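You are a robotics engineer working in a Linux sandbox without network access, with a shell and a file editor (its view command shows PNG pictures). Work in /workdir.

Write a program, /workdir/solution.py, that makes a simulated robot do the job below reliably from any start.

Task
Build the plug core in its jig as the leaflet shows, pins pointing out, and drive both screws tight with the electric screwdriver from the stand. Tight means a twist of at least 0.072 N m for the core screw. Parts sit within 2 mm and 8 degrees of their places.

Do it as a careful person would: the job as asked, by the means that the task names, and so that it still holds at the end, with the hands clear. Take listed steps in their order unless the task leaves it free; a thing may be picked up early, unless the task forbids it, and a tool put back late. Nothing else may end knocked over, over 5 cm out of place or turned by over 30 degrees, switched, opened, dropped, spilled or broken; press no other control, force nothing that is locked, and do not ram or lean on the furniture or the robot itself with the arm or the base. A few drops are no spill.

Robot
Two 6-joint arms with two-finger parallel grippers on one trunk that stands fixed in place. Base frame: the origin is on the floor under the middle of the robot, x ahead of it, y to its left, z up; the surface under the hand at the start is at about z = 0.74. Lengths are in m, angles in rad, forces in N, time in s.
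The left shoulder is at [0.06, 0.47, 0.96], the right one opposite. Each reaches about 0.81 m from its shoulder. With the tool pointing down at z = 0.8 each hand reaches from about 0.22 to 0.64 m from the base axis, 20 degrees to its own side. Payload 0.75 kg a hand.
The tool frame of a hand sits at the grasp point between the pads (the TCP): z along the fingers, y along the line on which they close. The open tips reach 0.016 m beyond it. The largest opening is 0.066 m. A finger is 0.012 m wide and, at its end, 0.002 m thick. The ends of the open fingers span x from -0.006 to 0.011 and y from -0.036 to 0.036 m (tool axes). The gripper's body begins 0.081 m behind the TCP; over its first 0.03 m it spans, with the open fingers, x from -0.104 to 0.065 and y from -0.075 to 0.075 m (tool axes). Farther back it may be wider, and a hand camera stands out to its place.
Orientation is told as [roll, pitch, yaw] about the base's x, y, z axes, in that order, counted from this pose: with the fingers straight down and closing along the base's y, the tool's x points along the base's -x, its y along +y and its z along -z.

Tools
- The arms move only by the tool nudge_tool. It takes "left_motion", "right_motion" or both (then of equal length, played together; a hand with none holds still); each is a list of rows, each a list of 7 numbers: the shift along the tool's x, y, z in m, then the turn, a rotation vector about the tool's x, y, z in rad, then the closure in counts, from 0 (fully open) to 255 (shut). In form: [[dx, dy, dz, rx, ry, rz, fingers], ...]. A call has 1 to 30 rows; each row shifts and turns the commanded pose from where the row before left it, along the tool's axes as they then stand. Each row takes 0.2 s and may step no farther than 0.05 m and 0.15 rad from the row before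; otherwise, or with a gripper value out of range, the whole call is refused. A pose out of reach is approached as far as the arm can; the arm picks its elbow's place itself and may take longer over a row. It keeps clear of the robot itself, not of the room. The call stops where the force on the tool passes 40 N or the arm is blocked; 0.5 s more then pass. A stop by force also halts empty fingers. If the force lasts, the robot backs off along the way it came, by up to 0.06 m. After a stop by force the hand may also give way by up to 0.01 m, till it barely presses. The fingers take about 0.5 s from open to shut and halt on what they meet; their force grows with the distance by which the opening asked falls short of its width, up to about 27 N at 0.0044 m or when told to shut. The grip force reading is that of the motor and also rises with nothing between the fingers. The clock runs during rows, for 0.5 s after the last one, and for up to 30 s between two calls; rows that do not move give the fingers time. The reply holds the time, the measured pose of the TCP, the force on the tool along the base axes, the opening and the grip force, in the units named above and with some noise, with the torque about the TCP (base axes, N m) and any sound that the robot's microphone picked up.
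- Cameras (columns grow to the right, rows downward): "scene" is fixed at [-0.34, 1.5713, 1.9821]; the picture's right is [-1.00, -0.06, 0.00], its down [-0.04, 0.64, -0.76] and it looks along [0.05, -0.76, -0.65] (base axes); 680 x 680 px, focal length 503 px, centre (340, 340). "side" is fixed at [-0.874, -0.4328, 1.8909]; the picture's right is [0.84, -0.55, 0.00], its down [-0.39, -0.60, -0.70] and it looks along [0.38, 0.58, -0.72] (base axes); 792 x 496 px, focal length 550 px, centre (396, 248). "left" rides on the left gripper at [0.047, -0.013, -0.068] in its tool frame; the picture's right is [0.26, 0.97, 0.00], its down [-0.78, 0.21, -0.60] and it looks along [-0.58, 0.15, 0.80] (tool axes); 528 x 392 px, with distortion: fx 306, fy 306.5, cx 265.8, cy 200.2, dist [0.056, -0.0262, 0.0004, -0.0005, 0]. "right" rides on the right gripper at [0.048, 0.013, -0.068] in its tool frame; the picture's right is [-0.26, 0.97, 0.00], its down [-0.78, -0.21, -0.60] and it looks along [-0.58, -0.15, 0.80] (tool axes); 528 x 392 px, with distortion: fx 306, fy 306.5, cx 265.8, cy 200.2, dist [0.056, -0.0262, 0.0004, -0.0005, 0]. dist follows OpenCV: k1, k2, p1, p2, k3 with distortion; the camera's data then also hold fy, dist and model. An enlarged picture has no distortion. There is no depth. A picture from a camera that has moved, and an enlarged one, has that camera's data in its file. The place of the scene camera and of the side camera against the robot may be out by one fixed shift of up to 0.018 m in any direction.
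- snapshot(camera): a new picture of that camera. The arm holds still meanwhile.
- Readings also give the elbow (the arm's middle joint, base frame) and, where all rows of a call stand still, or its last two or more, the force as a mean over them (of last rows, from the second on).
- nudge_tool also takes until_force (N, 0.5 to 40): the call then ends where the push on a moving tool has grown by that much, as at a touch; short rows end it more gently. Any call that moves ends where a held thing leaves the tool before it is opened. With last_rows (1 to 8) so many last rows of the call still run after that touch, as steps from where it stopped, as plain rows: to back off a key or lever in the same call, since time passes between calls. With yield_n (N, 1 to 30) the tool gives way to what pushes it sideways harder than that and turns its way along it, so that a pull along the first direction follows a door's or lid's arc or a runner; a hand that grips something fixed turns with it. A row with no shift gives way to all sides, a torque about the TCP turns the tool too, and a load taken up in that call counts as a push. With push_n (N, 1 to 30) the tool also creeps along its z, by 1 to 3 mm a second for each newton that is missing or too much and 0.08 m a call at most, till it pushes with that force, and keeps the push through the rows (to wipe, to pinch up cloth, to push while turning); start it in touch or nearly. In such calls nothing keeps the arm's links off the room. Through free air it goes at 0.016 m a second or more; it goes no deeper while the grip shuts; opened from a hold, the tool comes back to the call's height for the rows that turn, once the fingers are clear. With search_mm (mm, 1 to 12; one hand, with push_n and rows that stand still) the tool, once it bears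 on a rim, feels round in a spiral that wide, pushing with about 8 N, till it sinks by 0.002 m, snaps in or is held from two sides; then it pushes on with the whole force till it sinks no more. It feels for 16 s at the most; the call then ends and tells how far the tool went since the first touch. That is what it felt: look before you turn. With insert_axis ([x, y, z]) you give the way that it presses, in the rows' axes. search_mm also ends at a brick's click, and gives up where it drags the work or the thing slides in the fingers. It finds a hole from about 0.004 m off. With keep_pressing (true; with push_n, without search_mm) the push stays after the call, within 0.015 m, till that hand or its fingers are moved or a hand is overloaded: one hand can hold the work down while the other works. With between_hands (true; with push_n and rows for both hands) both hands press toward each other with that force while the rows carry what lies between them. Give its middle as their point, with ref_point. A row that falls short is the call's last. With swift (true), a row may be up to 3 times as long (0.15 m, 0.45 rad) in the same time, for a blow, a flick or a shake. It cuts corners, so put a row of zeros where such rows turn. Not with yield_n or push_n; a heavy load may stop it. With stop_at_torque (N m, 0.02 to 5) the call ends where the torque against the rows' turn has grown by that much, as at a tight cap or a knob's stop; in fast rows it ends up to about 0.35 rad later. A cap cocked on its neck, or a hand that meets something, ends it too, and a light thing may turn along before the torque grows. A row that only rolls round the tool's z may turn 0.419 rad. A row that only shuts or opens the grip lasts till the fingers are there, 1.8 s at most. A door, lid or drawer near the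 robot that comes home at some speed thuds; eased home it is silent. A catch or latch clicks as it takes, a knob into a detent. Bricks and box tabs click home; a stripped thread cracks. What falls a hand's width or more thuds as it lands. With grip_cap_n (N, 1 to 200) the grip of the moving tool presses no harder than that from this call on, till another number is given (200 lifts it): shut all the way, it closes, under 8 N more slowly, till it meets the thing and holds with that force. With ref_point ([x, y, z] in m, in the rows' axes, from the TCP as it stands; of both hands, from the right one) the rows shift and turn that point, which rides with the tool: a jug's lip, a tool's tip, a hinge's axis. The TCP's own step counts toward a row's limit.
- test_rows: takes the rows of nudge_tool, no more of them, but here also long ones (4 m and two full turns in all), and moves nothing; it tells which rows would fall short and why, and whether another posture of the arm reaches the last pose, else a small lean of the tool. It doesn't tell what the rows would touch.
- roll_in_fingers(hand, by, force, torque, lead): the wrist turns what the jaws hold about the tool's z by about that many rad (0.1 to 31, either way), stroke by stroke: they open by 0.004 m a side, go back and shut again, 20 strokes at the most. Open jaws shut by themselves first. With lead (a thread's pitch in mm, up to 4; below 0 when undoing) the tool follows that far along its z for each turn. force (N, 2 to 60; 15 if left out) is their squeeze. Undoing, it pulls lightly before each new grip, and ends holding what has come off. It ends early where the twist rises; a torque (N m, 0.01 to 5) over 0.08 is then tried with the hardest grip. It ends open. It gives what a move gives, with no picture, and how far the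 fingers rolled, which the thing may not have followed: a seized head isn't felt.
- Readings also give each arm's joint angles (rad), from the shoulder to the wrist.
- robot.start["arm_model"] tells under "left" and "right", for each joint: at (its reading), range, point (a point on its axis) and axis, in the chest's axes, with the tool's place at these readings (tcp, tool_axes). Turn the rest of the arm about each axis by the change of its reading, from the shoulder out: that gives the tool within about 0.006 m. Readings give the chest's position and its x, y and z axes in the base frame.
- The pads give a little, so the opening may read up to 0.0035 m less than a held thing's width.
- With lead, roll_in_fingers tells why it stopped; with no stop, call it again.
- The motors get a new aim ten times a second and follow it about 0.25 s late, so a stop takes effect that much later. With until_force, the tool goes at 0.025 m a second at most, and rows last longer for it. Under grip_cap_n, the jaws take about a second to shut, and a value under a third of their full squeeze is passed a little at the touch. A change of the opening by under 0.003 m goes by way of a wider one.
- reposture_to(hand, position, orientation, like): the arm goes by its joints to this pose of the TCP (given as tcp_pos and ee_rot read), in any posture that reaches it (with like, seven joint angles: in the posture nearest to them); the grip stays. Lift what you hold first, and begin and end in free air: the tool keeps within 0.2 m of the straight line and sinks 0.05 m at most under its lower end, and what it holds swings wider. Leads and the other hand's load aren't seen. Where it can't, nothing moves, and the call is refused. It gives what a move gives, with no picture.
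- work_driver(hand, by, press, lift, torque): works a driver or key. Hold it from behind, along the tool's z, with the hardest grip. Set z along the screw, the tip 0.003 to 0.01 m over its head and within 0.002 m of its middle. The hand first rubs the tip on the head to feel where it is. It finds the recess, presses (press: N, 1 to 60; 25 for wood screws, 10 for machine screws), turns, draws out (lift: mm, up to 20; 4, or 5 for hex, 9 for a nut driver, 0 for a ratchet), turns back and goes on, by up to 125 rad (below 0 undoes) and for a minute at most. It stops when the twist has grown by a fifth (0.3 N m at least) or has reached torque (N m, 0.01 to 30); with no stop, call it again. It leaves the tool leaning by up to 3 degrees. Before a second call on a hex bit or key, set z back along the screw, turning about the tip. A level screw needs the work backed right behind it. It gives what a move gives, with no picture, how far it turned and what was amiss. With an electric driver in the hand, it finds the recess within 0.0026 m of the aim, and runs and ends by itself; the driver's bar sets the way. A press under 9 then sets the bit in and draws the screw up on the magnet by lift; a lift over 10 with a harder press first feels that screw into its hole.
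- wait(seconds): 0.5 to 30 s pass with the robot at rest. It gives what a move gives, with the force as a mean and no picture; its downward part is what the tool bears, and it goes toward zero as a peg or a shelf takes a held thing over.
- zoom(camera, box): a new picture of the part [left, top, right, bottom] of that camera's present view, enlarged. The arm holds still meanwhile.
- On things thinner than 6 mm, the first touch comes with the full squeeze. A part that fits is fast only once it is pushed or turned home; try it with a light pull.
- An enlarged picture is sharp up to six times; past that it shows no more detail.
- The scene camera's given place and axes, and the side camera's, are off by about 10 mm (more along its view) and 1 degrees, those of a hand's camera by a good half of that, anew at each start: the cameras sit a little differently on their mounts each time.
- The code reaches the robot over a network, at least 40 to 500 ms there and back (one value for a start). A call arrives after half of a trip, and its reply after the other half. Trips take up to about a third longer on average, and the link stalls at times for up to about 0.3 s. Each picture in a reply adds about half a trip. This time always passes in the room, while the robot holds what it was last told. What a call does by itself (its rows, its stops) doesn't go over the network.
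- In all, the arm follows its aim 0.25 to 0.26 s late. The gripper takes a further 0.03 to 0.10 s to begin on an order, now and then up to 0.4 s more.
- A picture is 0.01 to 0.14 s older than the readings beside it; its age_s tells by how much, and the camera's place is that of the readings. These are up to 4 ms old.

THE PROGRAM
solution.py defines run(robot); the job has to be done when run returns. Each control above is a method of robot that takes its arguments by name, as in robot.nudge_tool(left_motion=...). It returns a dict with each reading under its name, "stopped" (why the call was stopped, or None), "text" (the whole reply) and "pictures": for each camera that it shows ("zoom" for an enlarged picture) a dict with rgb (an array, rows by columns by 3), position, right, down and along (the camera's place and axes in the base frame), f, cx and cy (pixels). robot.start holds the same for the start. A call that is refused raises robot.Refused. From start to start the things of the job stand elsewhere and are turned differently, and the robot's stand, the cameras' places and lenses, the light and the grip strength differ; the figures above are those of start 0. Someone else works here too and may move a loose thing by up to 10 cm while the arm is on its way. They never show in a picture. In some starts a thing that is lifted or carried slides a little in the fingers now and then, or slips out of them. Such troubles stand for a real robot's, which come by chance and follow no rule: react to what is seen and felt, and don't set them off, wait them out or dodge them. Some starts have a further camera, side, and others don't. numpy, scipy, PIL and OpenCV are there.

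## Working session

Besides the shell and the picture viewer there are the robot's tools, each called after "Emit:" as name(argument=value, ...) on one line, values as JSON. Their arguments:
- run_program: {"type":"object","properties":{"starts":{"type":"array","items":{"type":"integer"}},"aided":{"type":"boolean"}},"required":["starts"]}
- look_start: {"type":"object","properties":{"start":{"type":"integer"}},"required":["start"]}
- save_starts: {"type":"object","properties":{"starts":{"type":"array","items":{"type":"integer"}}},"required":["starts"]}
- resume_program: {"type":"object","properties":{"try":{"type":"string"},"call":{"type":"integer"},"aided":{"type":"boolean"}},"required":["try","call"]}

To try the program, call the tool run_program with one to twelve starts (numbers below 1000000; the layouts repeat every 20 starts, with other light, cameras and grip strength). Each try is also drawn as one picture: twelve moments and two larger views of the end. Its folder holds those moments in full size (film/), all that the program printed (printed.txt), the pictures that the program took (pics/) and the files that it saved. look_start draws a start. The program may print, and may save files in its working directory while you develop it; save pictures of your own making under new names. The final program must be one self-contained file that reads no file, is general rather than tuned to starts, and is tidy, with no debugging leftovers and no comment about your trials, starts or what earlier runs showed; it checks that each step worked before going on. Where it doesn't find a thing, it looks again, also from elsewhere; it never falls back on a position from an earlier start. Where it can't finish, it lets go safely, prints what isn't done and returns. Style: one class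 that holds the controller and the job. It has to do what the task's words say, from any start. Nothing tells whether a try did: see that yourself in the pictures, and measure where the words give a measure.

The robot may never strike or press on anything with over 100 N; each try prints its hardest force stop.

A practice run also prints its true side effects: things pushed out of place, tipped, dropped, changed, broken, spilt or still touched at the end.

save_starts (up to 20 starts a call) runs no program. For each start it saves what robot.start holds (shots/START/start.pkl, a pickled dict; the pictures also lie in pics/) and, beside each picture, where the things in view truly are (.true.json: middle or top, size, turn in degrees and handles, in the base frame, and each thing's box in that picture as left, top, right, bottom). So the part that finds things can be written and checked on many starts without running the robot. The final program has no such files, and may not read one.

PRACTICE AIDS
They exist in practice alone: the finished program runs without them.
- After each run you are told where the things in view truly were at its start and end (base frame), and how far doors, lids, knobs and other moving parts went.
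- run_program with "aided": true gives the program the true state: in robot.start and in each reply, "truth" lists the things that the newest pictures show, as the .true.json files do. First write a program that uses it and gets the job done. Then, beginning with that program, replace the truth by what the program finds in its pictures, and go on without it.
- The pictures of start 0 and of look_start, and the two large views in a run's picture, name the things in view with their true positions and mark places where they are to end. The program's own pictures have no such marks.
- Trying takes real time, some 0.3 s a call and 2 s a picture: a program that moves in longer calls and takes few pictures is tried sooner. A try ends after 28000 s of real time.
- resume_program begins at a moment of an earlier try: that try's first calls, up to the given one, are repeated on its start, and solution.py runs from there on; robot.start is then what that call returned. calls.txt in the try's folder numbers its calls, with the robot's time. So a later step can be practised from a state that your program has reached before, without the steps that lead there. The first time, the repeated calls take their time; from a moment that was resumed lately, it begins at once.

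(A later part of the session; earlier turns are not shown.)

```bash
cd /workdir; cat src/d_arm.py
```

```text
# ---------------------------------------------------------------- the arms

UPPER_ARM, FOREARM, HAND = 0.30594, 0.30, 0.19974
SHOULDERS = {"left": np.array([0.06, 0.47, 0.96]), "right": np.array([0.06, -0.47, 0.96])}
STRAIGHTEST = 0.3
LOWEST = np.array([-2.0, -1.2, STRAIGHTEST + 0.05, -2.9, 0.25, -2.9])
HIGHEST = np.array([2.0, 1.38, 2.6, 2.9, 2.1, 2.9])
PLAY = np.array([4.5, 11.0, 4.5, 2.5, 1.0, 3.0]) * 0.001
PLAY_PER_NEWTON = np.array([0, 1.8, 0, 0, 0, 0]) * 0.001
STIFFNESS = np.array([90.0, 265.0, 227.0, 90.0, 90.0, 15.0])
TIP = np.array([4.2, 0.0, 15.5]) * MM
PLATFORM_TOP, PLATFORM_EDGE = 0.83, 0.178


def forward(hand, joints):
    """The tool's pose for the angles of waist, shoulder, elbow and the three wrist joints."""
    upper_arm = about_z(joints[0]) @ about_y(joints[1])
    forearm = upper_arm @ about_y(joints[2])
    tool = forearm @ about_z(joints[3]) @ about_y(joints[4]) @ about_z(joints[5])
    return frame(tool, SHOULDERS[hand] + UPPER_ARM * upper_arm[:, 2] + FOREARM * forearm[:, 2] + HAND * tool[:, 2])


def backward(hand, poses):
    """Joint angles for one or many poses of the tool; the arm points at those out of reach."""
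    wrist = poses[..., :3, 3] - HAND * poses[..., :3, 2] - SHOULDERS[hand]
    span = length(wrist)
    waist = np.arctan2(wrist[..., 1], wrist[..., 0])
    elbow = np.arccos(np.clip((span ** 2 - UPPER_ARM ** 2 - FOREARM ** 2) / (2 * UPPER_ARM * FOREARM), -1, 1))
    elbow = np.maximum(elbow, STRAIGHTEST)
    shoulder = (np.arccos(wrist[..., 2] / span)
                - np.arctan2(FOREARM * np.sin(elbow), UPPER_ARM + FOREARM * np.cos(elbow)))
    forearm = Rotation.from_euler("ZY", np.stack([waist, shoulder + elbow], -1)).as_matrix()
    rest = forearm.swapaxes(-1, -2) @ poses[..., :3, :3]
    return np.stack([waist, shoulder, elbow, np.arctan2(rest[..., 1, 2], rest[..., 0, 2]),
                     np.arccos(np.clip(rest[..., 2, 2], -1, 1)), np.arctan2(rest[..., 2, 1], -rest[..., 2, 0])], -1)


def arm_jacobian(hand, joints, point):
    """How a point of the tool shifts and the tool turns (base axes) per radian of each joint."""
    rotation, pivot, axes, pivots = np.eye(3), SHOULDERS[hand], [], []
    for angle, axis, link in zip(joints, (2, 1, 1, 2, 1, 2), (0, UPPER_ARM, FOREARM, 0, 0, HAND)):
        rotation = rotation @ (about_z if axis == 2 else about_y)(angle)
        axes.append(rotation[:, axis])
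        pivots.append(pivot)
        pivot = pivot + link * rotation[:, 2]
    return np.hstack([np.cross(axes, pivot + rotation @ point - pivots), axes]).T


def gap_between(pose, goal, point):
    return np.r_[apply(goal, point) - apply(pose, point), turn_vector(goal[:3, :3] @ pose[:3, :3].T)]


def sag(hand, joints, load=0.0):
    """By how much the joints rest off their aim under the arm's own weight and a load (N) at the fingertips."""
    weight = np.array([0, 10.5, 8.5, 7.0, 7.0, 7.0])
    torques = weight * arm_jacobian(hand, joints, (-0.015, 0, -0.11))[2] + load * arm_jacobian(hand, joints, TIP)[2]
    return -torques / STIFFNESS


def joint_errors(joints, errors):
    """What the joint readings lack: a constant for each, and the bending of shoulder and elbow."""
    forearm = FOREARM * np.sin(joints[..., 1] + joints[..., 2])
    levers = np.stack([UPPER_ARM * np.sin(joints[..., 1]) + forearm, forearm], -1)
    return errors[:6] + levers * errors[6:8] @ np.eye(6)[1:3]


def true_pose(hand, joints, errors):
    """The tool's pose given the errors of the joints, of the hand's mounting, and a shift for the rest."""
    return shifted(moved(forward(hand, joints + joint_errors(joints, errors)), errors[8:14]), errors[14:])


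def strain(joints, slack=0.0):
    """A cost that rises near the ends of the joints' ranges and is infinite beyond them."""
    room = np.minimum(joints - LOWEST, HIGHEST - joints)
    return np.where(room.min(-1) > -min(slack, 0.05), 2 * np.sum(np.maximum(1 - room / 0.3, 0) ** 2, -1), np.inf)


def wrist_turn(name, start, end):
    """The cost of turning the wrist between two postures; the driver must not be swung over."""
    return (end - start) ** 2 @ (0, 0, 0, 1 if name == "driver" else 0.02, 0, 0.01)


def hand_pose(tip, heading, pitch):
    """The tool with its fingertips at a point; with pitch they lean away from the camera's side."""
    rotation = about_z(heading) @ about_y(-pitch) @ FINGERS_DOWN
    return frame(rotation, tip - rotation @ TIP)


def raised(pose, height):
    return shifted(pose, height * UP)


def hand_points(opening):
    """Points on the fingertips, the fingers and the rest of the hand, in the tool's frame."""
    def fingers(heights):
        rims = [np.c_[finger_section(z, opening, side), [z] * 4] for z in heights for side in (1, -1)]
        return np.vstack([(rim * k + np.roll(rim, 1, 0) * (3 - k)) / 3 for rim in rims for k in range(3)])

    rail = lattice((-30, -5, 20), np.linspace(-75, 75, 9), (-81, -105))
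    bracket = lattice((-104, -85, -65, -45), (-22, 0, 22), (-96, -120))
    camera = lattice((35, 62), (-28, -9, 9, 28), (-62, -95))
    wrist = np.vstack([np.c_[arc(35, count=8), [z] * 8] for z in range(-220, -110, 20)])
    return [points * MM for points in (fingers((15.5, 13, 10.5, 8, 5.5, 3)), fingers(range(-72, 1, 9)),
                                       np.vstack([rail, bracket, camera, wrist]))]


def forearm_points(hand, joints):
    """Points along the underside of the forearm, for many postures."""
    waist, shoulder, forearm = joints[:, :1], joints[:, 1:2], joints[:, 1:2] + joints[:, 2:3]
    along = np.linspace(0, FOREARM, 12)
    out = UPPER_ARM * np.sin(shoulder) + along * np.sin(forearm)
    up = UPPER_ARM * np.cos(shoulder) + along * np.cos(forearm) - 0.035
    return np.concatenate([np.stack([out * np.cos(waist) - side * np.sin(waist),
                                     out * np.sin(waist) + side * np.cos(waist), up], -1)
                           for side in (-0.03, 0, 0.03)], 1) + SHOULDERS[hand]


# ---------------------------------------------------------------- room to move

def height_maps(bodies):
    """Heights over the bench in cells of a millimetre, widened by 0, 3, 10 and 22 cells."""
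    above = frame(np.diag([1.0, -1.0, -1.0]), (0.45, 0, TABLE + 200))
    sheet = {"rgb": np.zeros((1600, 900, 0)), "f": 200 / MM, "centre": np.array([450.0, 800.0])}
    nearness = render(sheet, [dict(body, pose=inverse(above) @ body["pose"]) for body in bodies], GREEN)[1]
    heights = np.maximum(above[2, 3] - 1 / np.maximum(nearness, 1e-3), TABLE).astype(np.float32)
    maps = [cv2.dilate(heights, np.ones((2 * cells + 1,) * 2, np.uint8)) for cells in (0, 3, 10, 22)]
    for widened, cells in zip(maps, (2, 2, 5, 25)):
        widened[:, :int(PLATFORM_EDGE / MM) + cells] = PLATFORM_TOP
    return maps


def height_under(heights, points):
    columns = np.clip(np.rint(points[..., 0] / MM).astype(int), 0, heights.shape[1] - 1)
    rows = np.clip(np.rint(800 - points[..., 1] / MM).astype(int), 0, heights.shape[0] - 1)
    return heights[rows, columns]


def carried(poses, points):
    return points @ poses[:, :3, :3].swapaxes(1, 2) + poses[:, None, :3, 3]


def headroom(heights, poses, points):
    """For each pose, how far the lowest of the points that it carries is above what lies under it."""
    placed = carried(poses, points)
    return np.min(placed[..., 2] - height_under(heights, placed), 1)


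def platform_gaps(hand, joints, opening):
    """For each posture, how far the robot takes its hand to be from its own platform."""
    placed = carried(np.array([forward(hand, angles) for angles in joints]), np.vstack(hand_points(opening)))
    return np.maximum(placed[..., 0] - PLATFORM_EDGE, placed[..., 2] - PLATFORM_TOP).min(1)


# ---------------------------------------------------------------- ways to lie and to be held

ALIKE_AFTER = {"fork": 180, "divider": 180, "cutout": 180, "screw": 30, "tray": 180, "stand": 180}
SIDES = [(0, 0), (90, 0), (-90, 0), (180, 0), (0, -90), (0, 90)]
RESTS = {"fork": SIDES[:2] + SIDES[3:5], "divider": SIDES[:2], "carrier": SIDES[:5], "cutout": SIDES[:2] + SIDES[5:],
         "screw": [(83.6, 0), (180, 0)], "driver": SIDES[1:3] + SIDES[4:]}
PAD = TIP - 5 * MM * UP
TIP_CORNERS = TIP + np.array([(-5, 0, 0), (5, 0, 0)]) * MM


def symmetries(kind):
    """The moves after which a thing is the same as before."""
    flips = [np.eye(4)] + [frame(turn((np.pi, 0, 0)), 16 * MM * UP)] * (kind in ("divider", "cutout"))
    return [frame(about_z(angle * DEG)) @ flip for flip in flips for angle in range(0, 360, ALIKE_AFTER.get(kind, 360))]


def laid_down(kind, rotation):
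    """The thing in that attitude on a floor at z = 0, with its middle over the origin."""
    points = SHAPES[kind]["points"] @ rotation.T
    return frame(rotation, -np.r_[points.mean(0)[:2], points[:, 2].min()])


def laid_flat(pose, rest, floor):
    """The pose nearest to the given one in which a thing has that attitude on a floor of that height."""
    on_floor = pose @ inverse(rest)
    return frame(about_z(yaw_of(on_floor)), (*on_floor[:2, 3], floor)) @ rest


def resting_poses(kind):
    return [laid_down(kind, turn(np.r_[tilt, 0] * DEG)) for tilt in RESTS.get(kind, SIDES[:1])]


def leaning_poses(kind):
    """Attitudes some 25 degrees apart in which a thing may have come to lean against something."""
    steepest = 31 if size_of(kind) > 0.04 else 91 if kind in ("divider", "cutout") else 166
    sides = {"screw": 1, "fork": 180, "divider": 180, "cutout": 180}.get(kind, 360)
    return [laid_down(kind, turn((tilt * DEG, 0, 0)) @ about_z(side * DEG)) for tilt in range(15, steepest, 25)
            for side in np.arange(0, sides, min(60, 25 / np.sin(tilt * DEG)))]


def skewed(angle):
    """A sideways lean of the hand about its pads, in degrees; a part follows it when the fingers shut."""
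    return frame(turn((angle * DEG, 0, 0)), PAD) @ frame(None, -PAD)


def grips(across, width, cost, middle, leans, *levels):
    """Ways to pinch a thing along `across`, with the pads at `middle` (mm): the tool's pose, width and cost.

    A level is a direction that may be up, and how high the fingertips then are over the middle;
    the hand leans from the first such direction by each of the angles given.
    """
    up, ways = levels[0][0], []
    for side, lean in itertools.product((1, -1), leans):
        back = turn(lean * DEG * across) @ up
        rotation = np.c_[np.cross(back, side * across), side * across, -back]
        corners = (TIP_CORNERS - PAD) @ rotation.T
        pad = np.array(middle) * MM + sum((level * MM - min(corners @ way)) * way for way, level in levels)
        camera_low = rotation[:, 0] @ up < 0 and len(levels) == 1
        ways.append((frame(rotation, pad - rotation @ PAD), width, cost + (lean / (25 if camera_low else 40)) ** 2))
    return ways


def block_grips(size, middle, costs):
    """Grips on a block that has any side up, and those by which it can be tipped over onto the next side."""
    def level(up, depth):
        half = abs(up @ size) / 2
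        return up, max(half - depth, 0.8 - half)

    ways = []
    for across, width, cost in zip(np.eye(3), size, costs):
        for up in [turn(angle * DEG * across).round() @ np.roll(across, 1) for angle in range(0, 360, 90)]:
            if cost is None:
                break
            ways += grips(across, width, cost, middle, range(-48, 49, 6 if up[2] else 16), level(up, 8))
            ways += grips(across, width, cost + 2, middle, range(-48, 49, 8) if up[2] else (), level(up, 5.5))
            ways += grips(across, width, cost + 1, middle, range(36, 55, 3),
                          level(up, 10.5), level(np.cross(across, up), 10.5))
    return ways


def round_grips(width, height, closings, cost):
    """Grips on an upright round thing; `cost` rises with the turn away from closing along its y."""
    return [way for closing in closings
            for way in grips(about_z(closing * DEG)[:, 0], width, cost[0] + cost[1] * abs(closing - 90),
                             (0, 0, height), range(-48, 49, 6), (UP, 0))]


def grip_table():
    ways = {kind: block_grips((*FOOTPRINTS[kind], 16), (0, 0, 8), costs) for kind, costs in
            (("fork", (0, 3, 2)), ("divider", (0, 3, 1)), ("cutout", (1, 0, 1)), ("carrier", (None, 0, 0)))}
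    ways["screw"] = (block_grips((8.6, 8.6, 11), (0, 0, 15.5), (0, None, None))
                     + round_grips(8.6, 13, range(30, 180, 30), (0, 0)))
    ways["shell"] = (round_grips(50, 2.5, (80, 90, 100), (0, 0.02)) + round_grips(50, 4.7, range(40, 141, 10), (1.5, 0))
                     + grips(np.eye(3)[1], 24, 2, (29, 0, 4.7), range(-48, 49, 6), (UP, 0)))
    ways["cover"] = round_grips(50, 7, range(40, 141, 10), (0, 0.01)) + round_grips(50, 11, (60, 90, 120), (2, 0))
    ways["core"] = ways["shell"] + round_grips(50, 13, range(40, 141, 10), (3, 0.01))
    ways["driver"] = [(hand_pose(0.135 * UP, heading * DEG, pitch * DEG), 42, abs(pitch + 72) / 30 + heading % 180 / 9)
                      for heading in range(0, 360, 90) for pitch in range(-90, -64, 5)]
    return {kind: dict(zip(("pose", "width", "cost"), map(np.array, zip(*rows)))) for kind, rows in ways.items()}


GRIPS = grip_table()
```

```bash
cd /workdir; cat src/f_handle.py
```

```text
    def middle_of(self, name):
        return apply(self.pose_of(name), SHAPES[kind_of(name)]["points"].mean(0))

    def doubt_of(self, name):
        base = self.base[name]
        if base in HANDS:
            return MEASURED if name in POCKETS else HELD_DRIVER if name == "driver" else HELD
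        if self.socket[name] is None:
            return LOOSE if base else CLOSE
        if base == "holder":
            return TOTTERING if name in SCREWS else POCKETED
        return THREADED if name in SCREWS else SEATED

    def doubts_about(self, hand, name):
        """How far the thing may be off, with all that it stands in or bears, and what the hand holds."""
        bottoms = (self.stack_under(name)[0], hand)
        stacks = sorted((self.stack_under(other) for other in self.base), key=len)
        return {stack[-1]: self.doubt_of(stack[-1]) for stack in stacks if stack[0] in bottoms}

    def look_at(self, hand, name, radius=0.035):
        return self.study(hand, self.picture(hand, self.middle_of(name), radius), self.doubts_about(hand, name))

    def sees_hold(self, name, picture):
        """Finds anew how a thing sits in the fingers."""
        hand = self.base[name]
        bodies, groups = self.scene(hand, {name: PINCHED if name in POCKETS else 2 * self.doubt_of(name)})
        if name in SCREWS:
            body, seen = fit_small_hold(picture, bodies, groups, name, 0.1, (0, 3, -3, 6, -6, 10, -10))
        elif name in POCKETS:
            body, seen = fit_small_hold(picture, bodies, groups, name, 0.22, [0])
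        else:
            body = fit_large_hold(picture, bodies, groups, name)
            seen = body["match"] > (0.85 if name == "driver" else 0.6)
        if seen:
            self.local[name] = self.mount[hand] @ body["pose"]
        return seen

    def measure_hold(self, name, near):
        """Carries a part to near that pose, but with bare table behind it, and sees how it sits in the fingers."""
        hand, middle = self.base[name], apply(near, SHAPES[kind_of(name)]["points"].mean(0))
        camera = near @ inverse(self.local[name]) @ self.mount[hand]
        shifts = lattice(range(-160, 161, 20), range(-160, 161, 20), (10, 40)) * MM
        sight = middle + np.outer(np.arange(0, 0.2, 0.005), unit(middle - camera[:3, 3])) + shifts[:, None]
        heights = height_under(self.obstacles()[-1], sight)
        clutter = np.sum((heights > TABLE + MM) & (sight[..., 2] > TABLE - 0.015) & (sight[..., 2] < heights + 0.02), 1)
        poses = [shifted(near, shift) for shift in shifts]
        choice = self.easiest(name, poses, 3 * clutter + 20 * length(shifts), 0)
        self.travel(hand, (near if choice is None else poses[choice]) @ inverse(self.local[name]))
        return self.sees_hold(name, self.picture(hand, self.middle_of(name), 0.012 + size_of(name) / 2))

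    def sees_held(self, name, beside, centre, radius):
        """Measures in one picture a held thing and what is beside it; small parts are taken as last measured."""
        hand = self.base[name]
        for width in (radius, radius + 0.03):
            picture, hold = self.picture(hand, centre, width), self.local[name]
            seen = self.study(hand, picture, self.doubts_about(hand, beside))
            if name not in POCKETS and seen.get(name, 0) < (0.93 if name == "driver" else 0.65):
                self.local[name] = hold
                if not self.sees_hold(name, picture):
                    continue
                seen = self.study(hand, picture, {**self.doubts_about(hand, beside), name: MEASURED})
            if seen and (name == "cover" or seen.get(beside, 0) > (0.68 if name == "driver" else 0)):
                return True
        return False

    def views_of(self, point, distance, pitches=(-15, 0, -30, -45), apart=0.45):
        """Hands and poses from which a camera sees the point, the easiest first, each from another side."""
        maps, views = self.obstacles(), []
        for hand in self.mount:
            bearing = np.arctan2(*(point - SHOULDERS[hand])[1::-1])
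            spot = apply(self.mount[hand], unit(np.array([0, -0.2, 1])) * distance)
            angles = lattice(np.arange(-150, 151, 30), pitches, [0])[:, :2]
            poses = np.array([hand_pose(point, bearing + side * DEG, pitch * DEG) @ frame(None, TIP - spot)
                              for side, pitch in angles])
            sight = np.linspace(self.mount[hand][:3, 3], spot, 20)
            costs = strain(self.joints_for(hand, poses)) + np.sum(((angles - (0, pitches[0])) / (120, 40)) ** 2, 1)
            costs += 3 * (headroom(maps[1], poses, sight) < -0.025) + self.variety(len(costs))
            costs[self.clearance(hand, poses, OPEN, maps[1:]) < 0.012] = np.inf
            views += [(cost, hand, pose) for cost, pose in zip(costs, poses) if np.isfinite(cost)]
        chosen = []
        for _, hand, pose in sorted(views, key=lambda view: view[0]):
            if all(length((pose @ self.mount[hand] - other @ self.mount[by])[:3, 3]) > apart * distance
                   for by, other in chosen):
                chosen.append((hand, pose))
        return chosen

    def find(self, name):
        """Looks for a thing all over the bench, beginning where it was last seen."""
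        if name in self.base:
            return
        for other in ("shell", "cover"):
            if name in ("shell", "cover", "tray") and self.base.get(other, True) is None:
                self.forget(other)
        near = self.last_seen.setdefault(name, self.middle_of("holder") if name in POCKETS else np.r_[0.4, 0, TABLE])
        spots = lattice((0.26, 0.41, 0.56, 0.68), np.arange(-0.375, 0.4, 0.15), [TABLE])
        spots = sorted(spots[self.on_bench(spots, -0.03)], key=lambda spot: length(spot - near))
        tiles = apply(self.pose_of("jig"), lattice(range(-54, 55, 36), (-32, 0, 32), [20]) * MM) if self.done else []
        rounds = [(np.r_[near[:2], TABLE], 3, [])] + [(spot, 1, []) for spot in spots]
        rounds.insert(4, (np.mean(tiles, 0) if self.done else near, 3, tiles))
        for point, count, also in rounds:
            for hand, pose in (self.views_of(point, 0.22) or self.views_of(point, 0.36, (0, 15, -15)))[:count]:
                self.travel(hand, pose)
                wide, masks = self.scan(hand)
                if name in POCKETS:
                    self.search(hand, name, [*(patch[1] for patch in self.patches(hand, wide, masks, name)), *also])
                if name in self.base:
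                    return
        self.setbacks += 3
        raise InterruptedError(f"the {name} is nowhere to be seen")

    def search(self, hand, name, points):
        """Looks closely at places where a small part may lie, and follows up the most promising."""
        leads = [self.close_look(hand, name, point, 18 * MM) for point in points]
        leads = [lead for lead in leads if lead[1] and lead[1][0]["bodies"][0]["match"] > 0.7]
        for lead in sorted(leads, key=lambda lead: -worth(lead[1][0]))[:2]:
            if self.identify(name, *lead):
                break

    def look_into_holder(self):
        """Notes which of the small parts are in the holder's pockets."""
        self.find("holder")
        for hand, pose in self.views_of(self.middle_of("holder"), 0.19)[:3]:
            wanted = [name for name in POCKETS if name not in (*self.base, *self.last_seen)]
            if not wanted:
                break
            self.travel(hand, pose)
            picture = self.picture(hand, self.middle_of("holder"), 0.08)
            if not self.study(hand, picture, {"holder": FAR}):
                self.forget("holder")
                raise InterruptedError("the holder is not where it was")
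            for name in wanted:
                self.note_seated(name, "holder", at(*POCKETS[name], SLOT_FLOOR))
            seen = self.study(hand, picture, self.doubts_about(hand, "holder"))
            for name in set(wanted) - set(seen):
                del self.base[name]

    def locate(self, name):
        """Makes sure that the places of a part and of all that stands round it are known."""
        for other in (*FIXTURES, *self.large_parts):
            self.find(other)
        if name in POCKETS and name not in (*self.base, *self.last_seen):
            self.look_into_holder()
        self.find(name)

    # ------------------------------------------------------------ planning

    def variety(self, count):
        """Costs drawn by chance, so that what has gone wrong is tried in another way."""
        return max(self.setbacks - 1, 0) * self.chance.random(count)

    def goals_of(self, name):
        """The poses to which a thing must be brought: far enough into its seat to be let go, or onto the core."""
        if name == "driver":
            return [frame(about_z(angle * DEG), self.over_seat("core", 33)[:3, 3]) for angle in range(0, 360, 10)]
        base, seat = SEATS[name]
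        seat = raised(self.pose_of(base) @ seat, (SEAT_DEPTHS[kind_of(name)] - GUIDED) * MM)
        return [seat @ symmetry for symmetry in symmetries(kind_of(name))]

    def over_stand(self, level):
        """The driver's poses with its bit at a level (mm) over the stand's hole, turned each way."""
        return [self.pose_of("stand") @ frame(about_z(angle * DEG), (STAND_TOP + level) * MM * UP)
                for angle in DRIVER_TURNS]

    def reach_costs(self, hand, tools, widths, maps, slack=0.0):
        """The cost of each pose of the tool round a thing of that width; tight room for the fingers costs extra."""
        costs = np.where(tools[:, 2, 2] < np.where(tools[:, 2, 3] > TABLE + 0.08, 0.2, -0.5), 0.0, np.inf)
        for height in (0, HOVER):
            rows = np.isfinite(costs)
            if rows.any():
                costs[rows] += strain(self.joints_for(hand, frame(None, height * UP) @ tools[rows]), 10 * slack)
        for width in np.unique(widths):
            for gap, heights, penalty in ((1, maps, np.inf), (5, maps, np.inf), (5, maps[:2] + maps[3:], 2),
                                          (10, maps, 1.3), (16, maps, 0.7)):
                rows = (widths == width) & np.isfinite(costs)
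                if rows.any():
                    spare = self.clearance(hand, tools[rows], width + gap, heights)
                    costs[rows] += np.where(spare > -slack, 0, penalty)
        return costs

    def grip_costs(self, name, pose, maps, skew=0):
        """The cost of every grip of every hand on the thing at that pose."""
        table = GRIPS[kind_of(name)]
        tools = pose @ table["pose"] @ skewed(skew)
        return np.concatenate([table["cost"] / 2 + self.reach_costs(hand, tools, table["width"], maps)
                               for hand in self.mount])

    def free_spots(self, name):
        """Points on the table with the most room round them, near where both arms reach."""
        room = cv2.distanceTransform(np.uint8(self.obstacles(name)[0] < TABLE + MM), cv2.DIST_L2, 3) * MM
        spots = lattice(np.arange(0.24, 0.6, 0.01), np.arange(-0.36, 0.36, 0.01), [TABLE])
        spots = spots[self.on_bench(spots, 0.04 + size_of(name) / 2)]
        wanted = size_of(name) / 2 + 0.04
        scores = np.minimum(height_under(room, spots), wanted) - 0.1 * length(spots[:, :2] - (0.36, 0))
        chosen = []
        for _ in range(4):
            chosen.append(spots[scores.argmax()])
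            scores[length(spots - chosen[-1]) < 0.07] = -np.inf
        return chosen

    def stopovers(self, name, rests):
        """Poses on the table in those attitudes; what it costs to go on from each of them, and with each grip."""
        maps = self.obstacles(name)
        stops = [frame(about_z(yaw * DEG), spot) @ rest
                 for rest, spot, yaw in itertools.product(rests, self.free_spots(name), range(0, 360, 30))]
        stops = [stop @ twin for stop in stops for twin in symmetries(kind_of(name))[::6 if name in SCREWS else 1]]
        there = np.array([self.grip_costs(name, stop, maps) for stop in stops])
        with_grip = np.min([self.grip_costs(name, goal, maps) for goal in self.goals_of(name)], 0)
        for _ in range(3):
            from_stop = np.min(there + with_grip, 1)
            with_grip = np.minimum(with_grip, DETOUR + np.min(there + from_stop[:, None], 0))
        return stops, from_stop, with_grip

    def plan_grip(self, name):
        """Hand, grip, width and skew by which a thing gets to its goal, if need be by way of the table."""
        def joints(pose):
            return np.vstack([self.joints_for(hand, pose @ table["pose"]) for hand in self.mount])

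        maps, table, pose = self.obstacles(name), GRIPS[kind_of(name)], self.pose_of(name)
        placing = np.min([self.grip_costs(name, goal, maps) + wrist_turn(name, joints(pose), joints(goal))
                          for goal in self.goals_of(name)], 0)
        if name == "driver":
            placing = np.minimum(placing, 30) * self.driver_is_away() + np.min(
                [self.grip_costs(name, goal, maps) for goal in self.over_stand(0)] + abs(DRIVER_TURNS)[:, None] / 5, 0)
        for leeway, skew in ((1, 0), (3.5, 0), (3.5, 12), (3.5, -12)):
            taking = self.grip_costs(name, raised(pose, leeway * MM), maps, skew)
            costs = taking + placing
            if costs.min() > DETOUR + 4 and np.isfinite(taking.min()) and name != "driver":
                costs = taking + self.stopovers(name, resting_poses(kind_of(name)))[2]
            if np.isfinite(costs.min()):
                hand, grip = divmod(np.argmin(costs + self.variety(len(costs))), len(table["cost"]))
                return list(self.mount)[hand], table["pose"][grip], table["width"][grip], skew
        self.forget(name)
        raise InterruptedError(f"no hand can get at the {name}")

    def easiest(self, name, goals, costs=0.0, slack=3 * MM):
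        """The number of the pose to which the held thing is brought most easily; None if it gets to none."""
        hand = self.base[name]
        tools = np.array(goals) @ inverse(self.local[name])
        costs = (costs + self.reach_costs(hand, tools, np.full(len(tools), self.opening(hand)), self.obstacles(), slack)
                 + wrist_turn(name, self.joints[hand], self.joints_for(hand, tools)))
        return costs.argmin() if np.isfinite(costs.min()) else None

    # ------------------------------------------------------------ handling the parts

    def open_round(self, hand, name, pose, width, gaps):
        """Opens the fingers round a part by the widest of the gaps for which there is room at that pose."""
        maps = self.obstacles(name)
        roomy = [gap for gap in gaps if self.clearance(hand, pose[None], width + gap + 1, maps)[0] > -2.5 * MM]
        self.set_fingers(hand, width + max(roomy, default=gaps[0]))

    def pinch(self, hand, name, grip, width):
        """Shuts the fingers on a thing, which their pads centre and set square."""
        self.set_fingers(hand, 0)
        if self.opening(hand) > width + 1.5:
            self.set_fingers(hand, self.opening(hand) + 4)
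            self.approach(hand, raised(self.tool(hand), 3 * MM), tolerance=1 * MM, tries=3)
            self.set_fingers(hand, 0)
        if not -min(2.5, width / 2) < self.opening(hand) - width < 1.5:
            self.set_fingers(hand, max(self.opening(hand), width) + 6)
            if self.setbacks and name in SEATS:
                self.forget(name)
            raise InterruptedError(f"the fingers missed the {name}")
        off = step_between(self.pose_of(name) @ grip, self.tool(hand)) * (1, 0, 1, 0, 1, 0)
        self.note_carried(name, hand, self.tool(hand) @ inverse(moved(grip, off)))

    def rise(self, hand, gently, height):
        tool = self.tool(hand)
        self.approach(hand, raised(tool, gently), tolerance=2 * MM, stride=4 * MM, tries=1)
        self.approach(hand, raised(tool, height), tolerance=4 * MM, stride=HOVER, tries=1)

    def draw_out(self, hand, point=TIP):
        """Lifts the hand with a shake and no sideways load, for what it holds would else drag the work along."""
        self.relax(hand)
        tool = self.tool(hand)
        self.stir(hand, [raised(tool, height * MM) for height in range(11)], [0.8 * MM] * 10 + [0], point)
        self.steer(hand, [self.joints_for(hand, raised(tool, 30 * MM))], False)

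    def confirm(self, hand, name, radius):
        """Looks at a thing that is to be taken, and forgets its place if it is not there."""
        for width in (radius, 2 * radius):
            seen = self.look_at(hand, name, width)
            if name in seen:
                return
        self.forget(next(other for other in self.stack_under(name) if other not in (*seen, *BOLTED, *self.done)))
        raise InterruptedError(f"the {name} is not where it was")

    def pick(self, name, hand, grip, width, skew):
        def goal(height):
            return raised(self.pose_of(name) @ grip @ skewed(skew), height)

        self.open_round(hand, name, goal(12 * MM), width, (5, 10, 15, 24))
        self.travel(hand, goal(HOVER))
        for radius, height, tolerance in ((0.06, 16 * MM, 1.5 * MM), (0.035, 11 * MM, 0.8 * MM)):
            self.confirm(hand, name, radius)
            if np.isinf(self.reach_costs(hand, goal(3 * MM)[None], width, self.obstacles(name), 5 * MM)):
                raise InterruptedError(f"there is no room for that grip on the {name}")
            self.approach(hand, goal(height), tolerance=tolerance, stride=12 * MM, tries=4)
        self.open_round(hand, name, goal(0), width, (5, 7, 10, 13))
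        overlap = (apply(self.pose_of(name), SHAPES[kind_of(name)]["points"])[:, 2].max()
                   - apply(goal(0), TIP_CORNERS)[:, 2].min())
        self.lower(hand, goal(-4 * MM if overlap < 5 * MM else -0.5 * MM))
        self.relax(hand)
        self.pinch(hand, name, grip, width)
        self.rise(hand, 9 * MM, HOVER)

    def let_go(self, name, hand):
        """Opens the fingers without letting the arm spring down or aside."""
        self.relax(hand)
        self.open_round(hand, name, self.tool(hand), self.opening(hand), (5, 7, 10))

    def put_down(self, name, hand):
        """Sets the held part on the table so that it can be taken better, or else just as it hangs."""
        def goal(height):
            return raised(stops[choice], height) @ inverse(self.local[name])

        self.measure_hold(name, self.pose_of(name))
        rests = [*resting_poses(kind_of(name)), laid_down(kind_of(name), FINGERS_DOWN @ self.local[name][:3, :3])]
        stops, costs, _ = self.stopovers(name, rests)
        costs = np.minimum(costs, 60)
        costs[-len(stops) // len(rests):] = 80
        for look in (True, False):
            choice = self.easiest(name, stops, costs, 2 * MM if look else 5 * MM)
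            choice = self.easiest(name, stops, costs, 20 * MM) if choice is None else choice
            if choice is None:
                raise RuntimeError(f"the {name} cannot be set down")
            self.travel(hand, goal(HOVER))
            if look:
                self.scan(hand)
        self.approach(hand, goal(6 * MM), tolerance=1.5 * MM, stride=12 * MM, tries=3)
        self.lower(hand, goal(-5 * MM))
        self.let_go(name, hand)
        self.forget(name)
        self.rise(hand, 12 * MM, HOVER + 15 * MM)
        self.set_fingers(hand, OPEN)

    def stir(self, hand, poses, radii, point=TIP):
        """Leads the tool through poses while the wrist circles a point of it by the given radii."""
        angles = 1.15 * np.arange(len(poses))
        sideways = np.linalg.pinv(arm_jacobian(hand, self.joints[hand], point)[[0, 1, 5], 3:], 0.05)[:, :2]
        circles = np.c_[np.cos(angles), np.sin(angles)] * np.array(radii)[:, None] @ sideways.T
        self.steer(hand, self.joints_for(hand, np.array(poses)), False, np.pad(circles, ((0, 0), (3, 0))))

    def over_seat(self, name, level, slide=(0, 0), dip=(0, 0)):
        """The part's pose at a level (mm) over its seat, slid aside (mm) and dipped toward one corner."""
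        base, seat = SEATS[name]
        tilt = np.array(ENTRY_TILTS[kind_of(name)]) * (-dip[1], dip[0]) * DEG
        return moved(self.pose_of(base) @ seat, np.r_[np.r_[slide, level] * MM, tilt, 0])

    def off_seat(self, name):
        return apply(inverse(self.over_seat(name, 0)), self.pose_of(name)[:3, 3]) / MM

    def feel_in(self, name, hand, dip):
        """Sets the held part on the rim of its seat with one corner dipping in, and slides it till it sinks.

        It comes down along the camera's line of sight, on which its place is least well known.
        """
        def goal(*place):
            return self.over_seat(name, *place) @ inverse(self.local[name])

        def on_sight(distance):
            return goal(rim + distance * sight[2], distance * sight[:2] - 0.9 * corner, dip)

        depth, corner, point = SEAT_DEPTHS[kind_of(name)], np.sign(dip), self.local[name][:3, 3]
        sight = unit(apply(inverse(self.over_seat(name, depth)), self.camera(hand)[:3, 3]))
        rim, push, circles = depth + 0.3, np.zeros(2), [0.8 * MM] * 6 + [0]
        self.approach(hand, raised(on_sight(2), 2.5 * MM), point, 0.6 * MM, 4)
        for distance in (2, 0, -2):
            self.lower(hand, raised(on_sight(distance), -0.5 * MM), point)
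        self.lower(hand, goal(depth - 5, self.off_seat(name)[:2], dip), point)
        rim = self.off_seat(name)[2]
        for slide in (0, 0.7, 1.4, 2, 2):
            off, force = self.off_seat(name), self.force(hand)
            if off[2] < max(rim - 2.5, depth - 4, 1.5) or length(force[:2]) > 6.5:
                break
            push += 0.4 * (slide * corner - off[:2]) * (length(force[:2]) < 4)
            self.load[hand] = np.clip(self.load[hand] - 0.4 * (TOUCH - force[2]), -3, 0)
            self.stir(hand, [goal(off[2] - 2, slide * corner + push, dip)] * 7, circles, point)
        self.load[hand], off = 0, self.off_seat(name)
        self.stir(hand, [goal(off[2] - 1.5, off[:2], dip * share) for share in np.linspace(1, 0, 7)], circles, point)
        levels = np.arange(depth - GUIDED + 1)
        room = self.clearance(hand, np.array([goal(level) for level in levels]), self.opening(hand), self.obstacles())
        self.lower(hand, goal(min(levels[room > 0], default=levels[-1]) - 2, self.off_seat(name)[:2]), point)

    def insert(self, name, hand, symmetry):
        """Tries to put the held part into its seat, that way round, and lets go if it sinks."""
        def sees_it(radius):
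            return self.sees_held(name, base, self.over_seat(name, depth + 8)[:3, 3], radius + size_of(name) / 3)

        base, depth = SEATS[name][0], SEAT_DEPTHS[kind_of(name)]
        self.local[name] = self.local[name] @ inverse(symmetry)
        dips = lattice((1, -1, 0.3, -0.3), (1, -1, 0.3, -0.3), [0])[:, :2]
        costs = 10 * (2 - abs(dips).sum(1))
        for _ in range(4):
            if name in POCKETS and not self.measure_hold(name, self.over_seat(name, HOVER / MM)):
                break
            choice = self.easiest(name, [self.over_seat(name, depth - GUIDED, dip=dip) for dip in dips], costs)
            if choice is None:
                break
            costs[choice] += 9
            self.travel(hand, self.over_seat(name, HOVER / MM) @ inverse(self.local[name]))
            if not sees_it(0.05) and name not in POCKETS:
                break
            above = self.over_seat(name, depth + 10, dip=dips[choice])
            self.approach(hand, above @ inverse(self.local[name]), self.local[name][:3, 3], 1.5 * MM, 3, 15 * MM)
            if not sees_it(0.03):
                break
            self.feel_in(name, hand, dips[choice])
            if self.off_seat(name)[2] < depth - (3 if name in POCKETS else 1.5):
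                self.let_go(name, hand)
                self.note_seated(name, *SEATS[name])
                self.rise(hand, 9 * MM, 25 * MM)
                self.set_fingers(hand, OPEN)
                return True
            self.draw_out(hand)
        return False

    def sits_right(self, hand, name):
        picture = self.picture(hand, self.middle_of(name), 0.045)
        self.local[name] = self.socket[name]
        seen = self.study(hand, picture, {**self.doubts_about(hand, name), name: UNPROVEN})
        off = step_between(self.socket[name], self.local[name])
        self.local[name] = self.socket[name]
        askew = length(off[3:5 if name in SCREWS else 6]) > (9 if name in POCKETS else 5) * DEG
        return seen.get(name, 0) > 0.7 and length(off[:3]) < 1.8 * MM and not askew

    def is_seen_seated(self, name):
        """Whether a part sits as noted, seen aslant; a new screw, which may just lie so, is seen from two sides."""
        def is_proven_by(hand):
            side = unit(middle - self.camera(hand)[:3, 3])
            if all(side @ other < np.cos(20 * DEG) for other in sides) and self.sits_right(hand, name):
                sides.append(side)
            return len(sides) > (name in SCREWS and name not in self.done)

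        middle, sides = self.middle_of(name), []
        for hand in sorted(set(self.mount) - self.parked):
            sight = middle - self.camera(hand)[:3, 3]
            in_view = length(sight) < 0.18 and unit(sight) @ self.camera(hand)[:3, 2] > 0.8
            if in_view and unit(sight)[2] > -np.cos(18 * DEG) and is_proven_by(hand):
                return True
        for hand, pose in self.views_of(middle, 0.14, (10, 0, 25))[:5 if name in self.done or sides else 3]:
            self.travel(hand, pose)
            if is_proven_by(hand):
                return True
        return False

    def is_home(self, name):
        """Looks whether a part sits home, and keeps the list of those that do."""
        self.note_seated(name, *SEATS[name])
        if self.is_seen_seated(name):
            self.done.add(name)
        else:
            self.done.discard(name)
            self.forget(name)
        return name in self.done

    def fit(self, name):
        """Brings a part from wherever it is into its seat."""
        place = self.middle_of(name) if name in self.base else self.last_seen.get(name, UP)
        at_seat = name in self.done or length((place - self.over_seat(name, 0)[:3, 3])[:2]) < 10 * MM
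        if at_seat and self.base.get(name) not in HANDS and self.is_home(name):
            return
        for _ in range(4):
            if self.base.get(name) not in HANDS:
                self.locate(name)
                self.pick(name, *self.plan_grip(name))
            hand, choice = self.base[name], self.easiest(name, self.goals_of(name))
            if choice is None or not self.insert(name, hand, symmetries(kind_of(name))[choice]):
                self.put_down(name, hand)
            elif self.is_home(name):
                return
            if choice is not None and name in STEPS:
                self.mend(name)
        raise InterruptedError(f"the {name} does not go home")

    def mend(self, name):
        """Sees to it that the parts before this one, as far as they show, still sit home."""
        for earlier in STEPS[STEPS.index("cover") if name in SCREWS else 0:STEPS.index(name)]:
            self.persist(self.fit, earlier)
```

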